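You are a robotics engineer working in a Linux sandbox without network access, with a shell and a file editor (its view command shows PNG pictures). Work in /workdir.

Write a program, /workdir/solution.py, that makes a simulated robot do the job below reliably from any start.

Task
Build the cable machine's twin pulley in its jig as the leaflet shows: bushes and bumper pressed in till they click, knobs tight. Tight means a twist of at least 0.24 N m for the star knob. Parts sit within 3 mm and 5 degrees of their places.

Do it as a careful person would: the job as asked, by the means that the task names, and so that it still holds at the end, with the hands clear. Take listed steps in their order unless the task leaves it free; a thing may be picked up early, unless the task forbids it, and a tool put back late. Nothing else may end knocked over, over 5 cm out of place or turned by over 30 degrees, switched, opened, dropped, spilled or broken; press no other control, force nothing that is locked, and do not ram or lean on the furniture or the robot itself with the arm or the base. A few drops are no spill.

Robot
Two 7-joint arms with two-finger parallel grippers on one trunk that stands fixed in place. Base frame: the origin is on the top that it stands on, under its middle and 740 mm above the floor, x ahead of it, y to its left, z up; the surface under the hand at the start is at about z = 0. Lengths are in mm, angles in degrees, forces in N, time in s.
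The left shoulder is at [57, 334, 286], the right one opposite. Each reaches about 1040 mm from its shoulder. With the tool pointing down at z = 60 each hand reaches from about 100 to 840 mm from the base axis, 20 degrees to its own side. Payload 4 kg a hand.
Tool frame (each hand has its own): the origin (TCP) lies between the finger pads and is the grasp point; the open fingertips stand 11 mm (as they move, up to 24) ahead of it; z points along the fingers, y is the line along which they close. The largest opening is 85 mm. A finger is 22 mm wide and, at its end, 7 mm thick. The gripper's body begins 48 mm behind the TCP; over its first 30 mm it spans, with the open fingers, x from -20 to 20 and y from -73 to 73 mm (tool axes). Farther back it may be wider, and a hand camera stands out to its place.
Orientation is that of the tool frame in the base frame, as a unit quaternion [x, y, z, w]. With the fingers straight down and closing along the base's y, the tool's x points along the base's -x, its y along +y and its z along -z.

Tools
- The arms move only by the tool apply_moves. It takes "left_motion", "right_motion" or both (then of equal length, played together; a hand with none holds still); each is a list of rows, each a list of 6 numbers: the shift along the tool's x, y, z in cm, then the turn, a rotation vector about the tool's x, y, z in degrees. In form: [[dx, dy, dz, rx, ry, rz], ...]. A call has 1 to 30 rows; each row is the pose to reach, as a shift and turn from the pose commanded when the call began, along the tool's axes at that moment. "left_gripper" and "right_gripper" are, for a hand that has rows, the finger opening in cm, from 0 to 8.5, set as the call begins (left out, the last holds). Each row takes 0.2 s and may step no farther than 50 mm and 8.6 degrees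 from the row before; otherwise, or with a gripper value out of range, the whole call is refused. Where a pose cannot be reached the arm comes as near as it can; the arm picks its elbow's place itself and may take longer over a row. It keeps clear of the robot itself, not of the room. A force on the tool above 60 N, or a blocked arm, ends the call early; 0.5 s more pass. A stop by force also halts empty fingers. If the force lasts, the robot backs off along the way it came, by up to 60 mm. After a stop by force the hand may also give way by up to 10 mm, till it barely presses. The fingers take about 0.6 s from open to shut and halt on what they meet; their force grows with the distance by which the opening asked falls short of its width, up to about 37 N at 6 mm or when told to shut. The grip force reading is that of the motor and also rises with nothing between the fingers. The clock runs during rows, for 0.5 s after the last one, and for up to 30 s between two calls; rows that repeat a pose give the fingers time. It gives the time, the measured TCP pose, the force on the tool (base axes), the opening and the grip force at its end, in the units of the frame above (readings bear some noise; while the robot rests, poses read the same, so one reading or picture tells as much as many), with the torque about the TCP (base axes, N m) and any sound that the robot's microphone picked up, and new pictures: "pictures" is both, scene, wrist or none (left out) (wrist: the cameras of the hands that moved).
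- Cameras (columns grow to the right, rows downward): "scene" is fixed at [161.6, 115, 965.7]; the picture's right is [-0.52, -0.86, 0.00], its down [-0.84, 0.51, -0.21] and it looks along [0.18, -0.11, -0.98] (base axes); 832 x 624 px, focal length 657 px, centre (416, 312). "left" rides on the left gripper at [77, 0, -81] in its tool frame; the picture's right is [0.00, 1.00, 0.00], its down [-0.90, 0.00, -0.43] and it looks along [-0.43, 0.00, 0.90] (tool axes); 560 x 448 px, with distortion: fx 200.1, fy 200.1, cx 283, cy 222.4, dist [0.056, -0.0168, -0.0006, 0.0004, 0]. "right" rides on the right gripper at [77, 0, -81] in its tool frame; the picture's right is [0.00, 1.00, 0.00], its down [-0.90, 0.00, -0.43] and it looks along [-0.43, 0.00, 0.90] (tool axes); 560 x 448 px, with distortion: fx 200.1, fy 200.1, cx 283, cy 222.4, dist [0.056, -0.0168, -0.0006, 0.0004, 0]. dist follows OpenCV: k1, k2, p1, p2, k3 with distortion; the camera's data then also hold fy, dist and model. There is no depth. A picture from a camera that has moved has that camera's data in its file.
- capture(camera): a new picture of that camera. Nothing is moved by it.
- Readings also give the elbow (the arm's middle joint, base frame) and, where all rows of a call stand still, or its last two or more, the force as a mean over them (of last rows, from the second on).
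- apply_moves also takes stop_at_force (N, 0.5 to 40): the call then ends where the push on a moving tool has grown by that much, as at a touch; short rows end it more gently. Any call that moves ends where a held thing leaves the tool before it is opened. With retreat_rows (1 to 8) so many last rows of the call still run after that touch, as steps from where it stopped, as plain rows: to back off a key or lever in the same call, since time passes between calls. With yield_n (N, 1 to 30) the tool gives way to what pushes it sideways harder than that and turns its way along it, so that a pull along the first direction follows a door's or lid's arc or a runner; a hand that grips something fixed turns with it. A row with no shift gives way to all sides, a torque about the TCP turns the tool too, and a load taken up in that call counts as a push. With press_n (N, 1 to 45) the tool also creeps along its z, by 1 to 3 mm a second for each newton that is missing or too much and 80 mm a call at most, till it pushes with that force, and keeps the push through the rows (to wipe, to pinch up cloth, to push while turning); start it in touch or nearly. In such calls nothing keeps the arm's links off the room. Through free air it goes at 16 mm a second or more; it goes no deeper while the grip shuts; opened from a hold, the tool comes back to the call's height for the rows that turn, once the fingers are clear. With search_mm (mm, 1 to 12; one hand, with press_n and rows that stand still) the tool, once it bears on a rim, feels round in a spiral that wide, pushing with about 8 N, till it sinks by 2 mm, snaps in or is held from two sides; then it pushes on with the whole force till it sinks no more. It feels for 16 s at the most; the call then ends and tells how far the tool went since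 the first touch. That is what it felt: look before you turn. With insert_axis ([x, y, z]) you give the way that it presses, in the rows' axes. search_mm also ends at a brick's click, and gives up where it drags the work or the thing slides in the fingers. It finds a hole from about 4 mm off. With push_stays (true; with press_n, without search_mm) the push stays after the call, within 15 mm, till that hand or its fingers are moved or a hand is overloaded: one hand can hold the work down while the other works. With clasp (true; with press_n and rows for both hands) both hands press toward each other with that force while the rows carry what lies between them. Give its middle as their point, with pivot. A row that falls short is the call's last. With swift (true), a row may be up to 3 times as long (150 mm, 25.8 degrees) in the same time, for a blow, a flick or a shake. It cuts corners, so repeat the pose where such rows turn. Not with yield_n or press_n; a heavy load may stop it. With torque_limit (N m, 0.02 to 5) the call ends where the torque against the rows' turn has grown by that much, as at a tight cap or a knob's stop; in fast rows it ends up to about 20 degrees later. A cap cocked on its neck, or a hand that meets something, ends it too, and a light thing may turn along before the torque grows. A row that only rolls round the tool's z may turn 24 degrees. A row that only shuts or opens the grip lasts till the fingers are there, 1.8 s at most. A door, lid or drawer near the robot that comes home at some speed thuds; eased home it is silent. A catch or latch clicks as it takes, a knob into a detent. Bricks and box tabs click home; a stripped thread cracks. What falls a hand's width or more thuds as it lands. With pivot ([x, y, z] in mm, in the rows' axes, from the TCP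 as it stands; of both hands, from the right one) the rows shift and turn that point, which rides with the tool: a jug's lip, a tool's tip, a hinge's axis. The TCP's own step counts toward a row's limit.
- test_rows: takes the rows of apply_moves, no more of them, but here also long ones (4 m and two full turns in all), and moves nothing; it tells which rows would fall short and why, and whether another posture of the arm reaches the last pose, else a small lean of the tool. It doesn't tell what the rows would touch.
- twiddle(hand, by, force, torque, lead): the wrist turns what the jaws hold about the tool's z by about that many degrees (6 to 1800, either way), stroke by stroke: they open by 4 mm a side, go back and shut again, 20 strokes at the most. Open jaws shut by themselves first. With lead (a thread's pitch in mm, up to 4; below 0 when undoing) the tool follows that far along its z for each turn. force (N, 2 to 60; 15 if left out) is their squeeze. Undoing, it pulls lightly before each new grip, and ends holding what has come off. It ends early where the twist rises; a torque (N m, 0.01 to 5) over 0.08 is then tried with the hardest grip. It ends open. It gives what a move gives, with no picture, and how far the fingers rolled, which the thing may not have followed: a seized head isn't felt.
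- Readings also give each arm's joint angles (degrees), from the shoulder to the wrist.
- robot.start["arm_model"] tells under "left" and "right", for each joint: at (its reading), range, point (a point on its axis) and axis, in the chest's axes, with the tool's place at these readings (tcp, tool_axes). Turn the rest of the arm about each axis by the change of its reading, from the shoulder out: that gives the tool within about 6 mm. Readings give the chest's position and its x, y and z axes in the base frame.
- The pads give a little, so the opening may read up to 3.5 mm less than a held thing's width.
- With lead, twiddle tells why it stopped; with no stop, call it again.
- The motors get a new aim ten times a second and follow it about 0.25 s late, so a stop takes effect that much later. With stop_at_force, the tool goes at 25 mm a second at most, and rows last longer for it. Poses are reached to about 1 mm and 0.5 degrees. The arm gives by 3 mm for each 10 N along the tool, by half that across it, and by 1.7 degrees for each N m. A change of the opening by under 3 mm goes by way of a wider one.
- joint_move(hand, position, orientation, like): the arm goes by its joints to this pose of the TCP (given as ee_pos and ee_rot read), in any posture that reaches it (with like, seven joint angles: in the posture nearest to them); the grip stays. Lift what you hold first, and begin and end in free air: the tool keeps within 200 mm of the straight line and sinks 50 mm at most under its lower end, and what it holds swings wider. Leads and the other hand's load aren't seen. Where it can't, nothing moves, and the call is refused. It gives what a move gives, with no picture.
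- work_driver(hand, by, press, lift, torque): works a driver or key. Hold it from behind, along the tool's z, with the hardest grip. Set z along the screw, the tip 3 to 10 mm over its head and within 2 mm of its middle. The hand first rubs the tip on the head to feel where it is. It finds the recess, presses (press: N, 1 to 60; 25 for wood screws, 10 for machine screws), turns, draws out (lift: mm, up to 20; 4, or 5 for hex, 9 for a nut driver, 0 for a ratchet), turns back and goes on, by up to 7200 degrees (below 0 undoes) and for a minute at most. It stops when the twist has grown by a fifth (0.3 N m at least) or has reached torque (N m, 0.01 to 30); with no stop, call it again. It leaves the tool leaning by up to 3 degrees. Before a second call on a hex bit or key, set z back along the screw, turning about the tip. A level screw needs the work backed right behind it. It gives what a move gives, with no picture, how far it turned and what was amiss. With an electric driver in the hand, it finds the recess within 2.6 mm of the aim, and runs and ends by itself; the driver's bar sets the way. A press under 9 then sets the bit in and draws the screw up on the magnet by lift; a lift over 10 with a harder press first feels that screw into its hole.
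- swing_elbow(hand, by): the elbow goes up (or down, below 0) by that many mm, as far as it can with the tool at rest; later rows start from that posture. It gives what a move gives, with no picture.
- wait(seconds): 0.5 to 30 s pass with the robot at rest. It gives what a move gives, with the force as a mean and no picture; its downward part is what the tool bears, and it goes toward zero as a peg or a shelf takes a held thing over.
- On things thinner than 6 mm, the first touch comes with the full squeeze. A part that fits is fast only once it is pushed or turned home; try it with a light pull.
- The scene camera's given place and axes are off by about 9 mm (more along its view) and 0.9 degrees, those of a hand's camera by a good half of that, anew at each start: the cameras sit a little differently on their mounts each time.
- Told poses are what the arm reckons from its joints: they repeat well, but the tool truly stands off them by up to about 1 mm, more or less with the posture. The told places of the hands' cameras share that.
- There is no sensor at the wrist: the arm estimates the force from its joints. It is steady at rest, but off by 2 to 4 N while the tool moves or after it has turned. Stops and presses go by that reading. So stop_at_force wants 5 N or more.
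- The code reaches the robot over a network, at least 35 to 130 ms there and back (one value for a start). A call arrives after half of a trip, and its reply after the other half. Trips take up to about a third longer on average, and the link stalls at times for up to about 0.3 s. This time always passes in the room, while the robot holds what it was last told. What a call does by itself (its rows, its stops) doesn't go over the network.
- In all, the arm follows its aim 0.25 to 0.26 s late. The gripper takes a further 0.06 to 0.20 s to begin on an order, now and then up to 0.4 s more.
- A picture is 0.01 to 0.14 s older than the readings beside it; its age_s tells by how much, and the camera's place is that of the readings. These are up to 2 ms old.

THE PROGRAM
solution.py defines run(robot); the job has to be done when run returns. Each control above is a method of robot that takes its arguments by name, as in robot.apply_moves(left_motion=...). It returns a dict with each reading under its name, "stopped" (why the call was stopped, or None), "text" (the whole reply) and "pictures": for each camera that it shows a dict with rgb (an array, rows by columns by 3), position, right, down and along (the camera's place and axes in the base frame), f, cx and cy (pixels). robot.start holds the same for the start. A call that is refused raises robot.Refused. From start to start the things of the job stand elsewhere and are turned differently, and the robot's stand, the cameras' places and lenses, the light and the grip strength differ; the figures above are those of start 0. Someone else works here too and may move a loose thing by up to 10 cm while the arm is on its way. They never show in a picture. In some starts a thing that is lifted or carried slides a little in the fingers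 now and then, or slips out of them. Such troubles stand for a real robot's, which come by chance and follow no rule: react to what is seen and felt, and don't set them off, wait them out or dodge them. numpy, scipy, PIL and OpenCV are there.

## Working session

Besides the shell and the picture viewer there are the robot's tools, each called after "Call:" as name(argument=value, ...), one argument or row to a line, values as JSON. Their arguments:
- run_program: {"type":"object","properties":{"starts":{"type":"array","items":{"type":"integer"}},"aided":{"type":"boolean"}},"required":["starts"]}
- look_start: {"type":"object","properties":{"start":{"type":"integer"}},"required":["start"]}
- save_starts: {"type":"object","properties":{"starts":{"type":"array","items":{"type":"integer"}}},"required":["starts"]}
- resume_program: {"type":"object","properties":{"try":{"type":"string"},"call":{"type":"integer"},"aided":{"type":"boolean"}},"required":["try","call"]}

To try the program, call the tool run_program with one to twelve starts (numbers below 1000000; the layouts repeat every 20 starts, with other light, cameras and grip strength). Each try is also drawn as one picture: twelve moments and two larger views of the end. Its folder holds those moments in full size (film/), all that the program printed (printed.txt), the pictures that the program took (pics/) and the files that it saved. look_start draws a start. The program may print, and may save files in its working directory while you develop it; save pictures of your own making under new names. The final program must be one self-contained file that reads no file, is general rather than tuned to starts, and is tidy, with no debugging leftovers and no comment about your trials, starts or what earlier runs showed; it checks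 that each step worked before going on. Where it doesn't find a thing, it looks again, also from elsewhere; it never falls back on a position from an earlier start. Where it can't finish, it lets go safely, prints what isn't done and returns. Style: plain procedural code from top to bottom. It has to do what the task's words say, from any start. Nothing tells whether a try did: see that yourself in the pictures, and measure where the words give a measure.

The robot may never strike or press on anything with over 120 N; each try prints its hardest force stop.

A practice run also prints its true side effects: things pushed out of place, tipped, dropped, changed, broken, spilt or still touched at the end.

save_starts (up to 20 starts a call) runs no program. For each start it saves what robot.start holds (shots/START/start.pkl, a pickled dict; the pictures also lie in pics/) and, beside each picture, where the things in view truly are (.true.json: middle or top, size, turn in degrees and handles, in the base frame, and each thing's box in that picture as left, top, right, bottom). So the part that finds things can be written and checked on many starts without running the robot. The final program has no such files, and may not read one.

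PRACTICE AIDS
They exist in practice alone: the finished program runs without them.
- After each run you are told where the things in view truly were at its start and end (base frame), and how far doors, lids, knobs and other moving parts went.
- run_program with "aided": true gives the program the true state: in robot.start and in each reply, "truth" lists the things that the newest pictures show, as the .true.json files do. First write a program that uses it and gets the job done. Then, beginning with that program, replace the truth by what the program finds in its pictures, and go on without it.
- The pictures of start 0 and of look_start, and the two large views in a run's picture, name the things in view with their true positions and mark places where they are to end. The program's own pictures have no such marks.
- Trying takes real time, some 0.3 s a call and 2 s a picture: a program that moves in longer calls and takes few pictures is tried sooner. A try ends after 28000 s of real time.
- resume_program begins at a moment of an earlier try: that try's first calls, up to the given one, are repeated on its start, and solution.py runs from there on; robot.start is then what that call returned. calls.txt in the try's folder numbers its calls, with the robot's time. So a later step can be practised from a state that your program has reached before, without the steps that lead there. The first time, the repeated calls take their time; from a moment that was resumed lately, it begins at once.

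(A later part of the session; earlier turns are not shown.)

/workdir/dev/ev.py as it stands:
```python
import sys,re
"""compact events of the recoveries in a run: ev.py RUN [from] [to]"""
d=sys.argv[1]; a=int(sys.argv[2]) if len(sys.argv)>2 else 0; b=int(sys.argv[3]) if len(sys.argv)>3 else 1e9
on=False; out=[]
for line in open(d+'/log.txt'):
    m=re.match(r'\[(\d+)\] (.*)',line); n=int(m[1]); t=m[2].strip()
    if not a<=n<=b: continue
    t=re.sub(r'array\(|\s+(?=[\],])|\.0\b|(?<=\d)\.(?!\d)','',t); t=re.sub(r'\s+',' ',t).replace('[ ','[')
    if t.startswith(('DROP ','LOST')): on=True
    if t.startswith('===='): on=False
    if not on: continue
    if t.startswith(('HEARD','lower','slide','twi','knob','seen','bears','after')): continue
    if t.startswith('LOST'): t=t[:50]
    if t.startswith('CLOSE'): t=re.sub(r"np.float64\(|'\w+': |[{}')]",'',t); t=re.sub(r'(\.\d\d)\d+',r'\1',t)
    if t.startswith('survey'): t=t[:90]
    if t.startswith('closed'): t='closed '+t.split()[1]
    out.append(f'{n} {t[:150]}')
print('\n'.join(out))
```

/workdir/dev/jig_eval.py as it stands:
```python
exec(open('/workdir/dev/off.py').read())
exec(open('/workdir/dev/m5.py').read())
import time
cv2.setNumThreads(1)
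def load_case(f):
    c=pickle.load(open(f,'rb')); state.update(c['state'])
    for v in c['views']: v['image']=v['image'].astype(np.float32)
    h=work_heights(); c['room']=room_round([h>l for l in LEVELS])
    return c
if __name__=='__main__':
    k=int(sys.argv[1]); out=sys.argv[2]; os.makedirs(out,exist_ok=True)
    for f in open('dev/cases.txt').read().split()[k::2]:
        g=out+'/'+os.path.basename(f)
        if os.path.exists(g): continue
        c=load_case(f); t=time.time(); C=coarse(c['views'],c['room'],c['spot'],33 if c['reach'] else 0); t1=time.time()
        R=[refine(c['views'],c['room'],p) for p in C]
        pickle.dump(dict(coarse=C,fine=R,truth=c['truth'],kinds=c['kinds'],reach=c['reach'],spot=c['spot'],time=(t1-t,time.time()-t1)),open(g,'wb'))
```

Call:
run_program(
  starts=[0,1,2,3,5,6,8,10],
  aided=true,
)

```text
start 0: the program ran to its end; ended at 4753 s after 1761 calls; force stops 0; side effects: pl wheel0 on the floor; picture: runs/027_start0/film.png
truly, at the start (base frame, mm): short spacer middle [439.0, -18.0, 5.0], turned 80.0 degrees; pulley wheel middle [275.0, 264.0, 10.0], turned 68.0 degrees; cable guard middle [419.0, 192.0, 20.0], turned 159.0 degrees; short spacer middle [284.0, 61.0, 5.0], turned -29.0 degrees; pulley wheel middle [290.0, -236.0, 10.0], turned 27.0 degrees; cable guard middle [202.0, -302.0, 20.0], turned -155.0 degrees; long spacer middle [513.0, -135.0, 20.0], turned 155.0 degrees; cover plate middle [491.0, 7.0, 15.0], turned -90.0 degrees; brass bush middle [250.0, -68.0, 14.0], turned -29.0 degrees; star knob middle [303.0, 158.0, 9.0], turned 142.0 degrees; brass bush middle [479.0, -245.0, 14.0], turned -62.0 degrees; star knob middle [167.0, 256.0, 9.0], turned -53.0 degrees; rubber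 bumper middle [233.0, 94.0, 9.0], turned 171.0 degrees; locker eight key middle [464.0, 390.0, 6.0], turned -92.0 degrees; pulley frame middle [376.0, 10.0, 38.0], turned -90.0 degrees; locker ten key middle [374.0, 390.0, 6.0], turned -85.0 degrees
truly, at the end (base frame, mm): cable guard middle [419.0, 192.0, 20.0], turned 159.0 degrees; short spacer middle [375.0, 56.0, 15.0], turned -28.0 degrees; pulley wheel middle [376.0, -37.0, 30.0], turned 24.0 degrees; cable guard middle [202.0, -302.0, 20.0], turned -155.0 degrees; long spacer middle [513.0, -135.0, 20.0], turned 155.0 degrees; cover plate middle [491.0, 7.0, 15.0], turned -90.0 degrees; brass bush middle [250.0, -68.0, 14.0], turned -29.0 degrees; star knob middle [303.0, 158.0, 9.0], turned 142.0 degrees; brass bush middle [479.0, -245.0, 14.0], turned -62.0 degrees; star knob middle [167.0, 256.0, 9.0], turned -53.0 degrees; rubber bumper middle [233.0, 94.0, 9.0], turned 171.0 degrees; tap lever middle [323.0, -360.0, 9.0], turned -90.0 degrees; tap bonnet middle [246.0, -360.0, 21.0], turned -90.0 degrees; locker ten key middle [374.0, 390.0, 6.0], turned -85.0 degrees; locker thirteen key middle [284.0, 390.0, 6.0], turned -86.0 degrees; worn valve middle [406.0, -420.0, 24.0], turned -90.0 degrees
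Stopped: the wheel can't be picked up.
Not fitted: wheel, bush, bush, long spacer, guard, guard, cover, knob, knob, bumper.

start 1: the program ran to its end; ended at 2736 s after 1421 calls; force stops 0; side effects: none; picture: runs/027_start1/film.png
truly, at the start (base frame, mm): short spacer middle [313.0, -152.0, 5.0], turned 169.0 degrees; pulley wheel middle [429.0, 185.0, 10.0], turned 156.0 degrees; cable guard middle [134.0, 200.0, 20.0], turned 122.0 degrees; short spacer middle [248.0, 11.0, 5.0], turned 56.0 degrees; pulley wheel middle [168.0, 14.0, 10.0], turned 29.0 degrees; cable guard middle [99.0, -23.0, 20.0], turned -133.0 degrees; long spacer middle [362.0, 192.0, 20.0], turned -121.0 degrees; cover plate middle [436.0, 10.0, 15.0], turned -90.0 degrees; brass bush middle [204.0, 229.0, 14.0], turned 176.0 degrees; star knob middle [185.0, 164.0, 9.0], turned -108.0 degrees; brass bush middle [220.0, -216.0, 14.0], turned 144.0 degrees; star knob middle [392.0, -184.0, 9.0], turned 66.0 degrees; rubber bumper middle [194.0, -126.0, 9.0], turned -80.0 degrees; locker eight key middle [414.0, 390.0, 6.0], turned -92.0 degrees; locker ten key middle [324.0, 390.0, 6.0], turned -85.0 degrees; locker six key middle [414.0, 454.0, 6.0], turned -100.0 degrees
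truly, at the end (base frame, mm): pulley wheel middle [326.0, 56.0, 30.0], turned 126.0 degrees; cable guard middle [326.0, 100.0, 29.0], turned 129.0 degrees; pulley wheel middle [326.0, -36.0, 30.0], turned 27.0 degrees; cover plate middle [326.0, 9.0, 51.0], turned -90.0 degrees; star knob middle [326.0, 56.0, 63.0], turned -116.0 degrees; star knob middle [326.0, -36.0, 63.0], turned 38.0 degrees; rubber bumper middle [329.0, -29.0, 81.0], turned -92.0 degrees; tap lever middle [273.0, -360.0, 9.0], turned -90.0 degrees; locker ten key middle [324.0, 390.0, 6.0], turned -85.0 degrees; locker eight key middle [414.0, 390.0, 6.0], turned -92.0 degrees; worn valve middle [356.0, -420.0, 24.0], turned -90.0 degrees; tap bonnet middle [196.0, -360.0, 21.0], turned -90.0 degrees; pulley frame middle [326.0, 10.0, 38.0], turned -90.0 degrees; pulley leaflet middle [628.0, 67.0, 133.0], turned -90.0 degrees; locker thirteen key middle [234.0, 390.0, 6.0], turned -86.0 degrees; valve spring middle [276.0, -420.0, 11.0], turned -90.0 degrees
Stopped: a bumper is nowhere to be seen.
Not fitted: bumper.

start 2: the program ran to its end; ended at 1189 s after 738 calls; force stops 0; side effects: none; picture: runs/027_start2/film.png
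truly, at the start (base frame, mm): short spacer middle [311.0, 173.0, 5.0], turned 92.0 degrees; pulley wheel middle [182.0, 269.0, 10.0], turned -37.0 degrees; cable guard middle [336.0, -66.0, 20.0], turned -46.0 degrees; short spacer middle [332.0, 23.0, 5.0], turned -14.0 degrees; pulley wheel middle [226.0, -237.0, 10.0], turned 44.0 degrees; cable guard middle [180.0, -160.0, 20.0], turned 67.0 degrees; long spacer middle [368.0, -245.0, 20.0], turned 55.0 degrees; cover plate middle [386.0, -40.0, 15.0], turned -90.0 degrees; brass bush middle [258.0, 156.0, 14.0], turned -150.0 degrees; star knob middle [159.0, 144.0, 9.0], turned -52.0 degrees; brass bush middle [144.0, -280.0, 14.0], turned 162.0 degrees; star knob middle [136.0, -80.0, 9.0], turned -124.0 degrees; rubber bumper middle [398.0, -187.0, 9.0], turned -34.0 degrees; pulley leaflet middle [561.0, -62.0, 133.0], turned -92.0 degrees; locker eight key middle [364.0, 340.0, 6.0], turned -92.0 degrees; locker ten key middle [274.0, 340.0, 6.0], turned -85.0 degrees
truly, at the end (base frame, mm): pulley wheel middle [276.0, 6.0, 30.0], turned 126.0 degrees; cable guard middle [300.0, 160.0, 20.0], turned 39.0 degrees; pulley wheel middle [276.0, -86.0, 30.0], turned -84.0 degrees; cable guard middle [276.0, -131.0, 30.0], turned 27.0 degrees; long spacer middle [276.0, -40.0, 30.0], turned 97.0 degrees; cover plate middle [386.0, -40.0, 15.0], turned -90.0 degrees; brass bush middle [276.0, 6.0, 35.0], turned -153.0 degrees; star knob middle [159.0, 144.0, 9.0], turned -52.0 degrees; brass bush middle [276.0, -86.0, 35.0], turned -89.0 degrees; star knob middle [136.0, -80.0, 9.0], turned -124.0 degrees; rubber bumper middle [402.0, -188.0, 9.0], turned -36.0 degrees; pulley leaflet middle [561.0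, -62.0, 133.0], turned -92.0 degrees; locker eight key middle [364.0, 340.0, 6.0], turned -92.0 degrees; locker ten key middle [274.0, 340.0, 6.0], turned -85.0 degrees; pulley frame middle [276.0, -40.0, 38.0], turned -90.0 degrees; locker six key middle [364.0, 405.0, 6.0], turned -100.0 degrees
Stopped: experiment over.
Not fitted: guard, guard, cover, knob, knob, bumper.

start 3: the program ran to its end; ended at 938 s after 596 calls; force stops 0; side effects: none; picture: runs/027_start3/film.png
truly, at the start (base frame, mm): short spacer middle [236.0, -56.0, 5.0], turned -31.0 degrees; pulley wheel middle [149.0, 254.0, 10.0], turned -78.0 degrees; cable guard middle [348.0, 284.0, 20.0], turned -83.0 degrees; short spacer middle [103.0, -172.0, 5.0], turned 166.0 degrees; pulley wheel middle [401.0, -135.0, 10.0], turned -146.0 degrees; cable guard middle [537.0, -106.0, 20.0], turned 40.0 degrees; long spacer middle [199.0, 113.0, 20.0], turned -68.0 degrees; cover plate middle [486.0, 60.0, 15.0], turned -90.0 degrees; brass bush middle [254.0, 203.0, 14.0], turned 2.0 degrees; star knob middle [460.0, 230.0, 9.0], turned -173.0 degrees; brass bush middle [263.0, -121.0, 14.0], turned -153.0 degrees; star knob middle [296.0, 61.0, 9.0], turned -81.0 degrees; rubber bumper middle [425.0, -235.0, 9.0], turned 132.0 degrees; pulley leaflet middle [640.0, 159.0, 133.0], turned -91.0 degrees; tap leaflet middle [565.0, -460.0, 133.0], turned -90.0 degrees; worn valve middle [406.0, -370.0, 24.0], turned -90.0 degrees
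truly, at the end (base frame, mm): pulley wheel middle [376.0, 107.0, 30.0], turned 11.0 degrees; cable guard middle [348.0, 284.0, 20.0], turned -83.0 degrees; pulley wheel middle [376.0, 14.0, 30.0], turned -132.0 degrees; cable guard middle [377.0, -30.0, 30.0], turned 21.0 degrees; long spacer middle [376.0, 60.0, 30.0], turned -9.0 degrees; cover plate middle [486.0, 60.0, 15.0], turned -90.0 degrees; brass bush middle [376.0, 107.0, 35.0], turned 21.0 degrees; star knob middle [460.0, 230.0, 9.0], turned -173.0 degrees; brass bush middle [376.0, 14.0, 35.0], turned -163.0 degrees; star knob middle [296.0, 61.0, 9.0], turned -81.0 degrees; rubber bumper middle [425.0, -235.0, 9.0], turned 132.0 degrees; tap lever middle [323.0, -310.0, 9.0], turned -90.0 degrees; tap bonnet middle [246.0, -310.0, 21.0], turned -90.0 degrees; worn valve middle [406.0, -370.0, 24.0], turned -90.0 degrees; pulley frame middle [376.0, 61.0, 38.0], turned -90.0 degrees; valve spring middle [326.0, -370.0, 11.0], turned -90.0 degrees
Stopped: experiment over.
Not fitted: guard, guard, cover, knob, knob, bumper.

start 5: the program ran to its end; ended at 1368 s after 810 calls; force stops 0; side effects: none; picture: runs/027_start5/film.png
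truly, at the start (base frame, mm): short spacer middle [232.0, 31.0, 5.0], turned 113.0 degrees; pulley wheel middle [332.0, 204.0, 10.0], turned -77.0 degrees; cable guard middle [68.0, 217.0, 20.0], turned 89.0 degrees; short spacer middle [161.0, -18.0, 5.0], turned 127.0 degrees; pulley wheel middle [287.0, -269.0, 10.0], turned 128.0 degrees; cable guard middle [393.0, 106.0, 20.0], turned -168.0 degrees; long spacer middle [450.0, 136.0, 20.0], turned -174.0 degrees; cover plate middle [436.0, -40.0, 15.0], turned -90.0 degrees; brass bush middle [170.0, 89.0, 14.0], turned -102.0 degrees; star knob middle [428.0, 247.0, 9.0], turned 154.0 degrees; brass bush middle [208.0, -324.0, 14.0], turned 170.0 degrees; star knob middle [234.0, 89.0, 9.0], turned -20.0 degrees; rubber bumper middle [392.0, -237.0, 9.0], turned -168.0 degrees; pulley leaflet middle [623.0, 11.0, 133.0], turned -90.0 degrees; locker eight key middle [414.0, 340.0, 6.0], turned -92.0 degrees; locker six key middle [414.0, 405.0, 6.0], turned -100.0 degrees
truly, at the end (base frame, mm): pulley wheel middle [326.0, 7.0, 30.0], turned -71.0 degrees; cable guard middle [326.0, 52.0, 30.0], turned -66.0 degrees; pulley wheel middle [326.0, -86.0, 30.0], turned 129.0 degrees; long spacer middle [325.0, -40.0, 30.0], turned 30.0 degrees; cover plate middle [326.0, -40.0, 51.0], turned -90.0 degrees; star knob middle [326.0, -86.0, 63.0], turned -10.0 degrees; rubber bumper middle [392.0, -237.0, 9.0], turned -168.0 degrees; locker ten key middle [324.0, 340.0, 6.0], turned -85.0 degrees; locker eight key middle [414.0, 340.0, 6.0], turned -92.0 degrees; pulley frame middle [326.0, -40.0, 38.0], turned -90.0 degrees; locker thirteen key middle [234.0, 340.0, 6.0], turned -86.0 degrees; locker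 five key middle [324.0, 405.0, 6.0], turned -97.0 degrees; locker six key middle [414.0, 405.0, 6.0], turned -100.0 degrees; tap lever middle [273.0, -410.0, 9.0], turned -90.0 degrees; locker one key middle [234.0, 406.0, 6.0], turned -79.0 degrees; tap bonnet middle [196.0, -410.0, 21.0], turned -90.0 degrees
Stopped: experiment over.
Not fitted: knob, knob, bumper.

start 6: the program ran to its end; ended at 1757 s after 1031 calls; force stops 0; side effects: none; picture: runs/027_start6/film.png
truly, at the start (base frame, mm): short spacer middle [128.0, 129.0, 5.0], turned 47.0 degrees; pulley wheel middle [455.0, 86.0, 10.0], turned -122.0 degrees; cable guard middle [325.0, -118.0, 20.0], turned 132.0 degrees; short spacer middle [239.0, 13.0, 5.0], turned -151.0 degrees; pulley wheel middle [242.0, -382.0, 10.0], turned -137.0 degrees; cable guard middle [385.0, -340.0, 20.0], turned -92.0 degrees; long spacer middle [520.0, 55.0, 20.0], turned -59.0 degrees; cover plate middle [486.0, -140.0, 15.0], turned -90.0 degrees; brass bush middle [358.0, 59.0, 14.0], turned 51.0 degrees; star knob middle [302.0, 124.0, 9.0], turned -129.0 degrees; brass bush middle [320.0, -337.0, 14.0], turned -175.0 degrees; star knob middle [497.0, -315.0, 9.0], turned -51.0 degrees; rubber bumper middle [273.0, -113.0, 9.0], turned 37.0 degrees; locker eight key middle [464.0, 240.0, 6.0], turned -92.0 degrees; pulley frame middle [376.0, -140.0, 38.0], turned -90.0 degrees; locker six key middle [464.0, 304.0, 6.0], turned -100.0 degrees
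truly, at the end (base frame, mm): pulley wheel middle [376.0, -93.0, 30.0], turned -117.0 degrees; cable guard middle [376.0, -49.0, 29.0], turned -174.0 degrees; pulley wheel middle [376.0, -185.0, 30.0], turned -171.0 degrees; cover plate middle [376.0, -140.0, 51.0], turned -91.0 degrees; star knob middle [376.0, -94.0, 63.0], turned 54.0 degrees; star knob middle [376.0, -186.0, 63.0], turned -64.0 degrees; rubber bumper middle [376.0, -140.0, 64.0], turned -148.0 degrees; locker ten key middle [374.0, 240.0, 6.0], turned -85.0 degrees; pulley frame middle [376.0, -140.0, 38.0], turned -90.0 degrees; locker thirteen key middle [284.0, 240.0, 6.0], turned -86.0 degrees; locker five key middle [374.0, 305.0, 6.0], turned -97.0 degrees; locker one key middle [284.0, 306.0, 6.0], turned -79.0 degrees; locker eight key middle [464.0, 240.0, 6.0], turned -92.0 degrees; locker six key middle [464.0, 304.0, 6.0], turned -100.0 degrees; pulley leaflet middle [673.0, -116.0, 133.0], turned -94.0 degrees
Stopped: experiment over.
Not fitted: bumper.

start 8: the program ran to its end; ended at 1703 s after 920 calls; force stops 0; side effects: none; picture: runs/027_start8/film.png
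truly, at the start (base frame, mm): short spacer middle [442.0, 149.0, 5.0], turned 67.0 degrees; pulley wheel middle [315.0, 293.0, 10.0], turned 108.0 degrees; cable guard middle [135.0, 236.0, 20.0], turned 177.0 degrees; short spacer middle [229.0, -78.0, 5.0], turned 133.0 degrees; pulley wheel middle [308.0, -202.0, 10.0], turned -163.0 degrees; cable guard middle [177.0, -37.0, 20.0], turned 57.0 degrees; long spacer middle [422.0, -207.0, 20.0], turned -60.0 degrees; cover plate middle [436.0, 10.0, 15.0], turned -90.0 degrees; brass bush middle [187.0, 199.0, 14.0], turned -152.0 degrees; star knob middle [413.0, 253.0, 9.0], turned -47.0 degrees; brass bush middle [161.0, -143.0, 14.0], turned -63.0 degrees; star knob middle [249.0, 34.0, 9.0], turned -143.0 degrees; rubber bumper middle [426.0, -154.0, 9.0], turned -47.0 degrees; pulley leaflet middle [608.0, -29.0, 133.0], turned -86.0 degrees; locker eight key middle [414.0, 390.0, 6.0], turned -92.0 degrees; pulley frame middle [326.0, 10.0, 38.0], turned -90.0 degrees
truly, at the end (base frame, mm): pulley wheel middle [326.0, 57.0, 30.0], turned -25.0 degrees; pulley wheel middle [326.0, -36.0, 30.0], turned -159.0 degrees; cable guard middle [326.0, -80.0, 29.0], turned 53.0 degrees; cover plate middle [327.0, 11.0, 51.0], turned -90.0 degrees; star knob middle [326.0, 56.0, 63.0], turned -105.0 degrees; star knob middle [326.0, -36.0, 63.0], turned 106.0 degrees; rubber bumper middle [329.0, -4.0, 65.0], turned 90.0 degrees; tap lever middle [273.0, -360.0, 9.0], turned -90.0 degrees; locker ten key middle [324.0, 390.0, 6.0], turned -85.0 degrees; locker eight key middle [414.0, 390.0, 6.0], turned -92.0 degrees; worn valve middle [356.0, -420.0, 24.0], turned -90.0 degrees; tap bonnet middle [196.0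, -360.0, 21.0], turned -90.0 degrees; pulley frame middle [326.0, 10.0, 38.0], turned -90.0 degrees; locker thirteen key middle [234.0, 390.0, 6.0], turned -86.0 degrees; valve spring middle [276.0, -420.0, 11.0], turned -90.0 degrees; pulley leaflet middle [608.0, -29.0, 133.0], turned -86.0 degrees
Stopped: experiment over.
Not fitted: bumper.

start 10: the program ran to its end; ended at 1080 s after 638 calls; force stops 0; side effects: none; picture: runs/027_start10/film.png
truly, at the start (base frame, mm): short spacer middle [414.0, 129.0, 5.0], turned -173.0 degrees; pulley wheel middle [490.0, 174.0, 10.0], turned -59.0 degrees; cable guard middle [246.0, -20.0, 20.0], turned -73.0 degrees; short spacer middle [444.0, -271.0, 5.0], turned -40.0 degrees; pulley wheel middle [214.0, -330.0, 10.0], turned -21.0 degrees; cable guard middle [358.0, 114.0, 20.0], turned -174.0 degrees; long spacer middle [398.0, -242.0, 20.0], turned 147.0 degrees; cover plate middle [486.0, -40.0, 15.0], turned -90.0 degrees; brass bush middle [242.0, 264.0, 14.0], turned 45.0 degrees; star knob middle [377.0, 246.0, 9.0], turned 67.0 degrees; brass bush middle [393.0, -347.0, 14.0], turned -137.0 degrees; star knob middle [310.0, 121.0, 9.0], turned -157.0 degrees; rubber bumper middle [279.0, -125.0, 9.0], turned 138.0 degrees; pulley frame middle [376.0, -40.0, 38.0], turned -90.0 degrees; pulley leaflet middle [677.0, -51.0, 133.0], turned -92.0 degrees; tap lever middle [323.0, -410.0, 9.0], turned -90.0 degrees
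truly, at the end (base frame, mm): pulley wheel middle [375.0, -86.0, 30.0], turned 170.0 degrees; cable guard middle [242.0, -9.0, 20.0], turned -76.0 degrees; pulley wheel middle [376.0, 7.0, 30.0], turned -20.0 degrees; cable guard middle [358.0, 114.0, 20.0], turned -174.0 degrees; long spacer middle [314.0, -44.0, 8.0], turned -86.0 degrees; cover plate middle [486.0, -40.0, 15.0], turned -90.0 degrees; brass bush middle [376.0, 7.0, 35.0], turned 53.0 degrees; star knob middle [377.0, 246.0, 9.0], turned 67.0 degrees; brass bush middle [375.0, -86.0, 35.0], turned -135.0 degrees; star knob middle [310.0, 121.0, 9.0], turned -157.0 degrees; rubber bumper middle [276.0, -128.0, 9.0], turned 147.0 degrees; locker ten key middle [374.0, 340.0, 6.0], turned -85.0 degrees; locker thirteen key middle [284.0, 340.0, 6.0], turned -86.0 degrees; pulley frame middle [376.0, -40.0, 38.0], turned -90.0 degrees; locker eight key middle [464.0, 340.0, 6.0], turned -92.0 degrees; tap lever middle [323.0, -410.0, 9.0], turned -90.0 degrees
Stopped: no way to reach the long spacer.
Not fitted: long spacer, guard, guard, cover, knob, knob, bumper.
```

```bash
cd /workdir; python3 dev/ev.py runs/027_start0 | grep -v '^[0-9]* TRUE' | head -60
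```

```text
130 LOST wheel [369 93.5 114.7 -90.2 0.1] time_s: 193.
131 DROP wheel [368.8 92.9] ([376, -37, 30], [20, 40], 0, 24)
146 survey ['wheel'] [[348, 388]]
159 CLOSE 3 [348.5 388.5] 0 3 wheel, [371.2, 407.1], 0, [0.4, -0.9, 0], np.False_, 0.16
169 CLOSE 3 [375.2 95.3] 33 3 wheel, [402.4, 76.2], 30.18, [1, -0, -0.2], False, 0.20
179 CLOSE 3 [375.1 10.3] 33 3 wheel, [396.2, 17.8], 8.46, [-0.9, 0, -0.5], False, 0.14
189 CLOSE 3 [490.5 92.5] 33 3 wheel, [530.7, 46.4], 7.83, [-1, 0, 0.2], False, 0.28
199 CLOSE 3 [490.1 7.5] 33 3 wheel, [531.2, 2.8], 6.06, [-1, 0, 0.2], False, 0.22
209 CLOSE 3 [375 -74.7] 33 3 wheel, [391.5, -74.2], 7.60, [1, -0, 0], False, 0.14
221 CLOSE 3 [489.6 -77.5] 33 3 wheel, [530.3, -40.7], 8.23, [-1, -0, 0.2], False, 0.26
236 survey ['wheel'] [[100, 316], [212, -281], [-52, -56], [112, -282], [226, -376], [26, -286
241 plan left [527.8 46.4 32.4 -0.4 -25] 73 2
243 look wheel [530.7 46.4] [530.7 48.4] 0.01
243 moved []
259 survey ['wheel'] [[349, 388]]
272 CLOSE 3 [490.1 7.5] 33 3 wheel, [531.3, -0.7], 6.64, [-1, -0, 0.2], False, 0.22
282 CLOSE 3 [490.5 92.5] 33 3 wheel, [530.5, 69.6], 6.98, [-1, -0, 0.2], False, 0.25
294 CLOSE 3 [489.6 -77.5] 33 3 wheel, [530.5, -36.1], 8.03, [-1, -0, 0.2], False, 0.27
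304 CLOSE 3 [375.1 10.3] 33 3 wheel, [417, -1.8], 0.52, [-1, 0, 0.2], False, 0.15
314 CLOSE 3 [375.2 95.3] 33 3 wheel, [342.2, 53.4], 38.64, [-1, 0, -0.3], False, 0.20
324 CLOSE 3 [375 -74.7] 33 3 wheel, [405.6, -43.9], 42.80, [1, 0, 0], False, 0.14
336 CLOSE 3 [349 387.6] 0 3 wheel, [366.8, 405.2], 0, [0.5, -0.9, 0], np.False_, 0.15
351 survey ['wheel'] [[210, -280], [100, 319], [226, -376], [104, -350], [320, -503], [-52, -5
356 plan right [527.6 -36.1 32.6 0.4 -25] 73 2
358 look wheel [530.5 -36.1] [534.5 -36.1] 0.02
358 moved []
374 survey ['wheel'] [[349, 388], [23, -277], [92, 365], [-50, 289]]
387 CLOSE 3 [489.6 -77.5] 33 3 wheel, [530.4, -57.6], 7.25, [-1, 0, 0.2], False, 0.22
397 CLOSE 3 [490.1 7.5] 33 3 wheel, [531.9, 3.6], 7.87, [-1, 0, 0.2], False, 0.21
409 CLOSE 3 [490.5 92.5] 33 3 wheel, [530.5, 68.2], 7.19, [-1, 0, 0.2], False, 0.26
419 CLOSE 3 [375 -74.7] 33 3 wheel, [411.2, -68.3], 26.30, [-1, 0, 0], False, 0.15
429 CLOSE 3 [375.1 10.3] 33 3 wheel, [410.8, 39.3], 4.57, [1, 0, -0.2], False, 0.16
439 CLOSE 3 [375.2 95.3] 33 3 wheel, [406.7, 51.4], 62.90, [1, 0, 0], False, 0.18
449 CLOSE 3 [349.2 388] 0 3 wheel, [372, 407.2], 0, [0.4, -0.9, 0], np.False_, 0.16
477 CLOSE 3 [23 -277] 0 3 wheel, [41.3, -294.2], 0, [-0.5, 0.9, 0], np.False_, 0.24
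508 CLOSE 3 [92 365.5] 0 3 wheel, [92.8, 376.2], 0, [-0.6, -0.8, 0], np.False_, 0.17
542 CLOSE 3 [-50.1 289.1] 0 3 wheel, [-57.5, 276.7], 0, [1, 0, 0], np.False_, 0.28
557 survey ['wheel'] [[210, -281], [226, -377], [113, -282], [321, -502], [97, -354], [100, 31
562 plan right [530.5 68.2 29 -0.1 0] 73 2
564 look wheel [530.5 68.2] [531.5 66.2] 0.08
564 moved []
579 survey ['wheel'] [[348, 389], [320, -499], [-50, 288]]
592 CLOSE 3 [490.5 92.5] 33 3 wheel, [530.7, 47.6], 7.54, [-1, 0, 0.2], False, 0.22
602 CLOSE 3 [490.1 7.5] 33 3 wheel, [530.9, 0.1], 4.74, [-1, -0, 0.2], False, 0.21
614 CLOSE 3 [489.6 -77.5] 33 3 wheel, [530.6, -55.4], 6.69, [-1, -0, 0.2], False, 0.23
624 CLOSE 3 [375.2 95.3] 33 3 wheel, [342.7, 54.1], 38.34, [-1, 0, -0.3], False, 0.19
634 CLOSE 3 [375.1 10.3] 33 3 wheel, [391.8, 30.4], 10.45, [1, 0, -0], False, 0.15
644 CLOSE 3 [375 -74.7] 33 3 wheel, [406.1, -41.8], 44.10, [1, 0, 0], False, 0.15
656 CLOSE 3 [348.5 389.3] 0 3 wheel, [365.2, 405.1], 0, [0.4, -0.9, 0], np.False_, 0.15
668 CLOSE 3 [319.9 -499.4] 0 3 wheel, [314.2, -512.8], 0, [-1, 0, 0], np.False_, 0.27
699 CLOSE 3 [-49.8 287.8] 0 3 wheel, [-57.5, 282.1], 0, [1, 0, 0], np.False_, 0.28
714 survey ['wheel'] [[213, -282], [38, 40], [100, 320], [226, -376], [112, -282], [-52, -55],
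719 plan right [530.6 -55.4 28.5 0.1 0] 73 2
721 look wheel [530.6 -55.4] [530.6 -57.4] 0.07
721 moved []
736 survey ['wheel'] [[349, 388], [318, -501]]
749 CLOSE 3 [489.6 -77.5] 33 3 wheel, [515.1, -27.4], 17.41, [1, 0, -0.1], False, 0.22
759 CLOSE 3 [490.1 7.5] 33 3 wheel, [531.8, -5], 8.48, [-1, -0, 0.2], False, 0.21
771 CLOSE 3 [490.5 92.5] 33 3 wheel, [530.7, 46.1], 7.93, [-1, 0, 0.2], False, 0.22
781 CLOSE 3 [375 -74.7] 33 3 wheel, [411.6, -67.3], 28.30, [-1, 0, 0], False, 0.15
```

```bash
cd /workdir; tail -22 runs/027_start8/log.txt | cut -c1-250; echo; tail -16 runs/027_start10/log.txt | cut -c1-250
```

```text
[871]   lower 65.3 : the force on the tool changed by as much [-1.   1.5 -6.7 -0.   0.1] 24.9
[872]   slide -0.5 0.7880918 0.7880918 [325.1  10.   92.3  90.    0.1] [-0.5 -0.  27. ] ([323.0, 8.0, 77.0], [62.0, 91.0], 88, 145.0)
[873]   search 60.6  [  0.    0.  -11.4   0.3   0.3] 24.9
[874]   slide -0.5 0.7680097 0.7680097 [319.7  18.7  87.6  90.3   0.3] [-0.5 -0.  27. ] ([318.0, 17.0, 72.0], [57.0, 87.0], 88, 145.0)
[875]   lower 60.3 : the force on the tool changed by as much [ -0.2   0.9 -11.7   0.4  -0.1] 24.9
[876]   slide 0.0 0.7768454 0.7768454 [319.5  19.6  87.3  90.4  -0.1] [-0.5 -0.  27. ] ([318.0, 18.0, 72.0], [57.0, 86.0], 88, 145.0)
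[878] put down [201.5  15.7  27.   28.5   0. ] 2
[881]   bears [ 0.4 -0.4 -0.9  0.1 -0.2]
[885] plan left [202.   16.   27.   92.5   0. ] 37.0 2
[887] look bumper [202.  16.] [199.7  15.8] 0.43
[894] closed 18.3 [199.5  16.3  26.7  92.8   0.3] [ 0.3 -0.  26.7] ([199.0, 15.0, 11.0], [-3.0, 25.0], 90, 95.0)
[898]   slide 1.0 0.7598807 0.7598807 [327.7   9.5 118.3  90.2   0.2] [ 0.3 -0.  26.7] ([327.0, 8.0, 103.0], [89.0, 117.0], 90, 92.0)
[901]   lower 65.1 : the force on the tool changed by as much [-0.9 -1.  -6.9 -0.2  0.1] 18.3
[902]   slide 0.0 0.8507668 0.8507668 [325.9   8.9  91.8  89.8   0.1] [ 0.3 -0.  26.7] ([325.0, 7.0, 77.0], [62.0, 91.0], 90, 92.0)
[903]   search 60.0 : it sank and bears again, or is held from [  0.    0.  -12.   -0.3  -0. ] 18.3
[904]   slide 0.0 0.8693896 0.8693896 [329.   -0.3  86.7  89.7  -0. ] [ 0.3 -0.  26.7] ([328.0, -2.0, 72.0], [57.0, 86.0], 89, 91.0)
[905]   lower 59.1 : the force on the tool changed by as much [  0.1  -0.8 -12.9  -0.3   0.1] 18.3
[906]   slide 0.5 0.8685756 0.8685756 [329.1  -1.1  85.8  89.7   0.1] [ 0.3 -0.  26.7] ([328.0, -3.0, 71.0], [56.0, 85.0], 89, 91.0)
[907]   search 53.3 : it sank and bears again, or is held from [  0.    0.  -18.7  -0.3   0.1] 18.0
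[915]   press 1.8 False ): the force on the tool changed by as muc [-0.9, 0.5, 2.3]
[916]    STOPPED stopped in row 1 (left hand): the held thing left the tool; the commanded pose is now the measured one
[917] after True

[501] CLOSE 3 [485.8 -40.7] 33 6 {'kind': 'long spacer', 'place': array([523. ,  -2.9]), 'floor': np.float64(5.327228260633412), 'axis': array([ 0., -1.,  0.]), 'standing': False, 'score': np.float64(0.006679134924434921)}
[511] CLOSE 3 [ 375.6 -125.5] 33 6 {'kind': 'long spacer', 'place': array([337.7, -86.3]), 'floor': np.float64(5.634117364002627), 'axis': array([-0.2,  0.7,  0.7]), 'standing': False, 'score': np.float64(0.1655382596529447)}
[523] CLOSE 3 [ 485.8 -125.7] 33 6 {'kind': 'long spacer', 'place': array([439.3, -73.8]), 'floor': np.float64(7.200000000017532), 'axis': array([-0.8,  0. ,  0.6]), 'standing': False, 'score': np.float64(0.2674671030638129)}
[523]   TRUE long spacer [([314.0, -44.0, 8.0], [-2.0, 18.0], 90, -86.0)] 
[557] CLOSE 3 [ 26.8 296.2] 0 6 {'kind': 'long spacer', 'place': array([ 43.3, 308.2]), 'floor': 0, 'axis': array([-0.5, -0.9,  0. ]), 'standing': np.False_, 'score': np.float64(0.18997894079506802)}
[569] CLOSE 3 [536.6 551.5] 0 6 {'kind': 'long spacer', 'place': array([515.4, 546.1]), 'floor': np.float64(0.5576613369057632), 'axis': array([-0.8,  0. ,  0.6]), 'standing': False, 'score': np.float64(0.08622479735568352)}
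[579] CLOSE 3 [577.5 622.2] 0 6 {'kind': 'long spacer', 'place': array([577.5, 627.1]), 'floor': 0, 'axis': array([0.9, 0.5, 0. ]), 'standing': np.False_, 'score': np.float64(0.0479790668098294)}
[591] CLOSE 3 [ 405.6 -575.9] 0 6 {'kind': 'long spacer', 'place': array([ 419.5, -588.2]), 'floor': 0, 'axis': array([1. , 0.1, 0. ]), 'standing': np.False_, 'score': np.float64(0.04236587746014733)}
[591]   TRUE long spacer [([314.0, -44.0, 8.0], [-2.0, 18.0], 90, -86.0)] 
[606] survey ['long spacer'] [[310.0, -44.0], [244.0, 1.0], [-49.0, 310.0], [246.0, 573.0], [278.0, 614.0], [98.0, -363.0], [226.0, -424.0], [-46.0, -265.0]]
[619] CLOSE 3 [309.6 -44. ] 0 6 {'kind': 'long spacer', 'place': array([314.3, -47.8]), 'floor': 0, 'axis': array([-1. , -0. , -0.1]), 'standing': False, 'score': np.float64(0.20102602483804335)}
[629] CLOSE 3 [243.6   1.4] 0 6 {'kind': 'long spacer', 'place': array([238. ,   4.5]), 'floor': np.float64(5.80574644245651), 'axis': array([ 0.2, -0.6,  0.7]), 'standing': False, 'score': np.float64(0.2654822568421209)}
[629]   TRUE long spacer [([314.0, -44.0, 8.0], [-2.0, 18.0], 90, -86.0)] 
[633] plan right [364.9  96.4  44.7 -71.6   0. ] 31.5 2
[635] look long spacer [364.9  96.4] [361.3  93.2] 0.0
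[635] moved [array([241.9,  -9.6])]
```

```bash
cd /workdir; python3 dev/ev.py runs/027_start10 400 | cut -c1-130; tail -3 runs/027_start10/log.txt | cut -c1-200; cat runs/027_start10/printed.txt; echo; python3 dev/ev.py runs/027_start8 700 872 | cut -c1-130; echo;  python3 dev/ev.py runs/027_start1 1100 | cut -c1-130 | head -40
```

```text
[633] plan right [364.9  96.4  44.7 -71.6   0. ] 31.5 2
[635] look long spacer [364.9  96.4] [361.3  93.2] 0.0
[635] moved [array([241.9,  -9.6])]
Stopped: no way to reach the long spacer.
Not fitted: long spacer, guard, guard, cover, knob, knob, bumper.

820 LOST bumper [330.4 73 117.3 -90.1 -0.3] time_s: 15
821 DROP bumper [329.9 72.9] ([525, 284, 11], [-4, 26], 87, 85)
836 survey ['bumper'] [[529, 283], [532, 287], [111, 335], [186, -370]]
849 CLOSE 3 [529 283.1] 0 12 bumper, [526.3, 283.1], 0, [0, 0, 1], np.True_, 0.46
849 TRUE bumper [([525, 284, 11], [-4, 26], 87, 85)] FOUND
851 plan left [526.3 283.1 27 31.8 0] 37 2
854 look bumper [526.3 283.1] [528.3 284.9] 0.39
858 closed 24.9
869 search 65.3 [0 0 -6.7 -1.1 0.3] 24.9
```

```bash
cd /workdir; grep -nE '====|LOST|DROP|moved' runs/027_start10/log.txt | cut -c1-150; sed -n '/==== long spacer/,$p' runs/027_start10/log.txt | head -14 | cut -c1-260;  echo; sed -n '/==== bumper/,$p' runs/027_start1/log.txt | grep -v TRUE | head -30 | cut -c1-220
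```

```text
4:[40] ==== short spacer -46.0 68.8
8:[52] DROPS 10 [np.int64(2), np.int64(6), np.int64(10), np.int64(12)]
13:[62] ==== short spacer 46.0 106.0
19:[75] LOST short spacer [374.8   5.3 118.4  89.8  -0.1] time_s: 128.0 | left_ee_pos: [374.9, 4.8, 117.6] | left_ee_rot: [-0.706, 0.708, 0.002, -0.00
37:[163] ==== wheel -46.0 260.9
41:[181] LOST wheel [ 365.3 -114.9  113.6   90.2    0. ] time_s: 290.5 | left_ee_pos: [365.4, -115.4, 112.8] | left_ee_rot: [0.708, -0.706, 0.0, 0.0] 
42:[182] DROP wheel [ 364.3 -113.4] ([278.0, -54.0, 10.0], [0.0, 20.0], 0, 178.0)
53:[235] ==== wheel 46.0 379.1
61:[256] ==== bush -46.0 404.8
70:[285] ==== bush 46.0 449.7
79:[314] ==== long spacer 0.0 484.0
83:[330] LOST long spacer [348.1 -56.1 136.1 -90.    0.2] time_s: 501.5 | left_ee_pos: [340.3, 619.7, 365.0] | left_ee_rot: [0.867, -0.498, 0.0, -0.00
84:[331] DROP long spacer [348.1 -55.4] ([314.0, -44.0, 8.0], [-2.0, 18.0], 90, -86.0)
121:[635] moved [array([241.9,  -9.6])]
[314] ==== long spacer 0.0 484.0
[316] plan right [ 397.  -243.    44.7  -87.     0. ] 31.5 2
[318] look long spacer [ 397. -243.] [ 397.6 -242. ] 0.74
[325] closed 16.1 [ 396.8 -242.1   44.7  -87.    -0.1] [ 0.1  0.  44.7] ([397.0, -242.0, 20.0], [0.0, 39.0], 0, 147.0)
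[330] LOST long spacer [348.1 -56.1 136.1 -90.    0.2] time_s: 501.5 | left_ee_pos: [340.3, 619.7, 365.0] | left_ee_rot: [0.867, -0.498, 0.0, -0.001] | left_ft_force: [1.3, -0.3, 0.2] | left_mean force: [1.34, -0.24, 0.22] | left_ft_torque: [0.11, 0.39, 0.01] 
[331] DROP long spacer [348.1 -55.4] ([314.0, -44.0, 8.0], [-2.0, 18.0], 90, -86.0)
[346] survey ['long spacer'] [[310.0, -45.0], [245.0, 3.0], [349.0, 338.0], [408.0, -568.0], [580.0, 627.0]]
[359] CLOSE 3 [309.6 -44.8] 0 6 {'kind': 'long spacer', 'place': array([308.3, -40. ]), 'floor': 0, 'axis': array([0.8, 0.3, 0.5]), 'standing': False, 'score': 0.19999306748955797}
[369] CLOSE 3 [244.8   3.3] 0 6 {'kind': 'long spacer', 'place': array([239.1,   2.9]), 'floor': np.float64(2.950247921770206), 'axis': array([ 0.1, -0.5,  0.8]), 'standing': False, 'score': 0.2645691254841867}
[369]   TRUE long spacer [([314.0, -44.0, 8.0], [-2.0, 18.0], 90, -86.0)] 
[379] CLOSE 3 [375.5 -40.5] 33 6 {'kind': 'long spacer', 'place': array([409.9, -40.6]), 'floor': 0, 'axis': array([-0. , -1. , -0.2]), 'standing': False, 'score': 0.13903184495530688}
[389] CLOSE 3 [ 375.6 -125.5] 33 6 {'kind': 'long spacer', 'place': array([338.1, -86.7]), 'floor': np.float64(5.48141201075881), 'axis': array([-0.2,  0.7,  0.7]), 'standing': False, 'score': 0.18452697121417586}
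[399] CLOSE 3 [375.5  44.5] 33 6 {'kind': 'long spacer', 'place': array([364.4,  96.6]), 'floor': 0, 'axis': array([0., 0., 1.]), 'standing': np.True_, 'score': 0.34375267271782944}
[399]   TRUE long spacer [([314.0, -44.0, 8.0], [-2.0, 18.0], 90, -86.0)] FOUND

[1061] ==== bumper 0.0 1992.5
[1065] plan left [ 193.  -126.9   27.   100.4    0. ] 37.0 2
[1067] look bumper [ 193.  -126.9] [ 193.1 -125.9] 0.52
[1074] closed 22.0 [ 192.4 -126.4   27.2  100.7    0.3] [-0.4 -0.  27.2] ([192.0, -127.0, 10.0], [1.0, 19.0], 0, -80.0)
[1079] LOST bumper [327.6 -29.6 119.5  90.4  -0. ] time_s: 2022.2 | left_ee_pos: [327.4, -30.7, 118.6] | left_ee_rot: [0.71, -0.705, -0.001, 0.001] | left_ft_force: [-1.6, 0.0, 0.3] | left_mean force: [-1.67, -0.09, 0.43
[1080] DROP bumper [328.1 -29.8] ([329.0, -29.0, 81.0], [72.0, 90.0], 0, -90.0)
[1095] survey ['bumper'] [[182.0, -378.0], [102.0, -356.0], [393.0, 388.0], [407.0, 518.0], [150.0, -617.0], [537.0, 636.0]]
[1108] CLOSE 3 [325.2   9.6] 33 12 {'kind': 'bumper', 'place': array([329.3, -19. ]), 'floor': np.float64(63.06604460221679), 'axis': array([0.5, 0.6, 0.7]), 'standing': False, 'score': 0.12117271183421775}
[1118] CLOSE 3 [325.4 -75.4] 33 12 {'kind': 'bumper', 'place': array([359.9, -20.5]), 'floor': np.float64(27.94982279169806), 'axis': array([ 1.,  0., -0.]), 'standing': False, 'score': 0.1970727142881269}
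[1128] CLOSE 3 [435.5  10.4] 33 12 {'kind': 'bumper', 'place': array([460.2, -25.6]), 'floor': np.float64(0.7427879215360651), 'axis': array([ 0.9, -0.1,  0.5]), 'standing': False, 'score': 0.0037976364818668924}
[1138] CLOSE 3 [435.4 -74.6] 33 12 {'kind': 'bumper', 'place': array([422.4, -43.9]), 'floor': np.float64(7.040289875486327), 'axis': array([-0.1,  1. , -0.2]), 'standing': False, 'score': -0.04532951117981128}
[1148] CLOSE 3 [325.1  94.6] 33 12 {'kind': 'bumper', 'place': array([285.8,  72.2]), 'floor': np.float64(46.20010870792115), 'axis': array([-0.9, -0.1, -0.3]), 'standing': False, 'score': -0.04789016645528227}
[1160] CLOSE 3 [435.6  95.4] 33 12 {'kind': 'bumper', 'place': array([450.9, 105.5]), 'floor': 0, 'axis': array([0.3, 1. , 0. ]), 'standing': np.False_, 'score': 0.008384056484852888}
[1182] CLOSE 3 [ 182.4 -378.5] 0 12 {'kind': 'bumper', 'place': array([ 157.2, -403.7]), 'floor': 0, 'axis': array([ 0.4, -0.6,  0.7]), 'standing': False, 'score': 0.0}
[1211] CLOSE 3 [ 102.2 -355.7] 0 12 {'kind': 'bumper', 'place': array([  77. , -380.9]), 'floor': 0, 'axis': array([ 0.4, -0.6,  0.7]), 'standing': False, 'score': -0.0}
[1221] CLOSE 3 [392.5 387.9] 0 12 {'kind': 'bumper', 'place': array([415.8, 390.4]), 'floor': 0, 'axis': array([ 0.7, -0.1,  0.7]), 'standing': False, 'score': 0.22813813058953536}
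[1231] CLOSE 3 [406.5 518.4] 0 12 {'kind': 'bumper', 'place': array([411.8, 538.2]), 'floor': 0, 'axis': array([-0.1,  1. ,  0. ]), 'standing': np.False_, 'score': 0.009499600175734464}
[1243] CLOSE 3 [ 149.6 -616.9] 0 12 {'kind': 'bumper', 'place': array([ 124.4, -642.1]), 'floor': 0, 'axis': array([ 0.4, -0.6,  0.7]), 'standing': False, 'score': -0.0}
[1255] CLOSE 3 [537.3 635.7] 0 12 {'kind': 'bumper', 'place': array([512.1, 610.5]), 'floor': 0, 'axis': array([ 0.4, -0.6,  0.7]), 'standing': False, 'score': 0.0}
[1270] survey ['bumper'] [[181.0, -390.0], [102.0, -357.0], [95.0, 298.0], [21.0, -291.0], [392.0, 387.0], [20.0, 297.0], [178.0, -555.0], [134.0, -625.0]]
[1275] plan right [363.1 -20.5  56.8  -0.  -20. ] 37.07 2
[1277] look bumper [359.9 -20.5] [355.9 -24.5] -0.0
[1277] moved []
[1293] survey ['bumper'] [[390.0, 389.0], [409.0, 520.0], [149.0, -617.0], [540.0, 633.0]]
[1306] CLOSE 3 [325.2   9.6] 33 12 {'kind': 'bumper', 'place': array([287.7, -32.2]), 'floor': np.float64(1.13904294103701), 'axis': array([-1. ,  0. , -0.3]), 'standing': False, 'score': np.float64(0.10164469860127022)}
[1316] CLOSE 3 [325.4 -75.4] 33 12 {'kind': 'bumper', 'place': array([359.9, -20. ]), 'floor': np.float64(26.915572934516454), 'axis': array([ 1. ,  0. , -0.1]), 'standing': False, 'score': np.float64(0.1369298019660415)
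[1326] CLOSE 3 [435.5  10.4] 33 12 {'kind': 'bumper', 'place': array([452.8,  27.1]), 'floor': 0, 'axis': array([ 1. ,  0. , -0.2]), 'standing': False, 'score': np.float64(-0.04387558532126617)}
[1336] CLOSE 3 [435.4 -74.6] 33 12 {'kind': 'bumper', 'place': array([421.6, -44.3]), 'floor': np.float64(4.174667986932681), 'axis': array([-0.1,  1. , -0.2]), 'standing': False, 'score': np.float64(-0.04766298532737852
[1346] CLOSE 3 [325.1  94.6] 33 12 {'kind': 'bumper', 'place': array([286.5,  71.9]), 'floor': np.float64(47.444019752841236), 'axis': array([-0.9, -0.2, -0.3]), 'standing': False, 'score': np.float64(-0.0467551947862063
[1358] CLOSE 3 [435.6  95.4] 33 12 {'kind': 'bumper', 'place': array([447.2,  92.4]), 'floor': 0, 'axis': array([0. , 1. , 0.2]), 'standing': False, 'score': np.float64(-0.02568036624150745)}
```

```bash
cd /workdir; cat dev/jigdata.py; cat dev/jig_draw.py; cat dev/mont.py; ls runs/027_start10/state_* runs/027_start8/state_*
```

```text
"""collects the close looks of the drop experiments into dev/jigdata.pkl"""
exec(open('/workdir/dev/off.py').read())
import re,ast
NAME={'short spacer':'short spacer','wheel':'pulley wheel','bush':'brass bush','guard':'cable guard','long spacer':'long spacer','knob':'star knob','bumper':'rubber bumper'}
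out=[]
for d in sorted(sum((glob.glob('runs/%s_*'%a) for a in sys.argv[1:]),[])):
    lines=open(d+'/log.txt').read().split('\n')
    states=sorted(int(re.findall(r'state_(\d+)',f)[0]) for f in glob.glob(d+'/state_*.pkl'))
    for line in lines:
        m=re.match(r'\[(\d+)\] CLOSE (\d) \[(.*)\] (\d+) (\d+)',line)
        if not m or m[2]=='0': continue
        n=int(m[1]); end=min(s for s in states if s>=n); S=pickle.load(open(d+'/state_%d.pkl'%end,'rb'))
        T=[l for l in lines if l.startswith('[%d]   TRUE'%end)]
        if not T: continue
        if 'FOUND' in T[0]: S['loose']=S['loose'][:-1]
        V=load_run(d,only=lambda i:n-14<i<=n)[0][-int(m[2]):]; state.update(S); spot=np.array(m[3].split(),float); kinds=missing()
        truth=[t for t in truth_of(V) if t['name'] in [NAME[k] for k in kinds] and np.abs(np.array(t['centre'][:2])-spot).max()<int(m[4])+15]
        truth=[t for t in truth if all(np.linalg.norm(np.array(t['centre'][:2])-on_plate(S['frame'],a))>4 for k,a in STEPS[:S['done']] if k in kinds) and all(np.linalg.norm(np.array(t['centre'][:2])-p['place'])>4 for p in S['loose'])]
        for v in V: v.pop('truth',None); v.pop('rgb',None); v['image']=v['image'].astype(np.float16)
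        c=(dict(run=d[5:],n=n,spot=spot,reach=int(m[4]),kinds=kinds,state={k:S[k] for k in S if k not in('first_clutter',)},views=V,truth=truth[-1] if truth else None))
        os.makedirs('dev/jig',exist_ok=True); pickle.dump(c,open('dev/jig/%s_%04d.pkl'%(c['run'],c['n']),'wb')); out.append(dict(truth=c['truth'],reach=c['reach']))
os.makedirs('dev/jig',exist_ok=True)
print(len(out),sum(c['truth'] is not None for c in out),sum(c['reach']>0 for c in out))
exec(open('/workdir/dev/jig_eval.py').read().split("if __name__")[0])
rows=[]
for name in sys.argv[2:]:
    want_true=name.endswith('t'); name=name.rstrip('t')
    f=glob.glob('dev/jig/*_start%s.pkl'%name)[0]; c=load_case(f); e=pickle.load(open(sys.argv[1]+'/'+os.path.basename(f),'rb'))
    R=sorted([p for p in e['fine'] if p['score']>0],key=lambda p:-p['score']); p=R[0]
    at=np.array(c['truth']['centre'],float) if want_true else p['middle']
    print(name,round(p['score'],2),p['kind'],p['middle'].round(),p['axis'].round(1),c['truth'] and c['truth']['centre'])
    ims=[]
    for v in (c['views']*3)[:3]:
        u=project(v,at); r=45 if p['kind']=='wheel' else 35; s=100/r
        im=cv2.warpAffine(u8(v['image']**0.7,150),np.array([[s,0,100-s*u[0]],[0,s,100-s*u[1]]]),(200,200),flags=cv2.INTER_CUBIC)
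        pts,_=visible_edges(p['kind'],p['axis'],unit(camera(v)[0]-p['middle']))
        for q in (project(v,p['middle']+pts[::2])-u)*s+100: cv2.circle(im,tuple(int(x) for x in q),0,(0,255,0),-1)
        ims.append(im)
    cv2.putText(ims[0],name,(2,14),0,0.5,(255,255,0),1); rows.append(np.hstack(ims))
if len(rows)%2: rows.append(rows[0]*0)
Image.fromarray(np.vstack([np.hstack(rows[i:i+2]) for i in range(0,len(rows),2)])).save('v/m.png')
import sys
from PIL import Image
def mont(files,out,cols=3,scale=1,crop=None):
    ims=[Image.open(f).convert('RGB') if isinstance(f,str) else Image.fromarray(f) for f in files]
    if crop: ims=[i.crop(crop) for i in ims]
    ims=[i.resize((int(i.width*scale),int(i.height*scale)),Image.LANCZOS) for i in ims]
    w,h=max(i.width for i in ims),max(i.height for i in ims); rows=(len(ims)+cols-1)//cols
    W=Image.new('RGB',(w*cols,h*rows))
    for k,i in enumerate(ims): W.paste(i,((k%cols)*w,(k//cols)*h))
    W.save(out)
runs/027_start10/state_114.pkl
runs/027_start10/state_210.pkl
runs/027_start10/state_369.pkl
runs/027_start10/state_399.pkl
runs/027_start10/state_461.pkl
runs/027_start10/state_523.pkl
runs/027_start10/state_591.pkl
runs/027_start10/state_629.pkl
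runs/027_start8/state_121.pkl
runs/027_start8/state_134.pkl
runs/027_start8/state_165.pkl
runs/027_start8/state_235.pkl
runs/027_start8/state_267.pkl
runs/027_start8/state_297.pkl
runs/027_start8/state_328.pkl
runs/027_start8/state_449.pkl
runs/027_start8/state_462.pkl
runs/027_start8/state_493.pkl
runs/027_start8/state_849.pkl
```

```bash
cd /workdir; sed -i 's/(\\d+) (\\d+)'"'"',line)/(\\d+) (\\d+)'"'"',line)/' dev/jigdata.py; sed -i "s/state={k:S\[k\] for k in S if k not in('first_clutter',)}/state=S/; s/re.match(r'\\\\\[(\\\\d+)\\\\\] CLOSE (\\\\d) \\\\\[(.\*)\\\\\]/re.match(r'\\\\[(\\\\d+)\\\\] CLOSE (\\\\d) \\\\[(.*?)\\\\]/" dev/jigdata.py; grep -n "re.match" dev/jigdata.py; sed -i "s/glob.glob('runs\/%s_\*'%a)/glob.glob('runs\/%s'%a)/" dev/jigdata.py; timeout 550 python3 dev/jigdata.py 027_start10 027_start8 027_start2 027_start3 027_start5 027_start6; df -h /workdir | tail -1
```

```text
10:        m=re.match(r'\[(\d+)\] CLOSE (\d) \[(.*?)\] (\d+) (\d+)',line)
73 55 18
/dev/vda        252G   11G   71G  13% /
```

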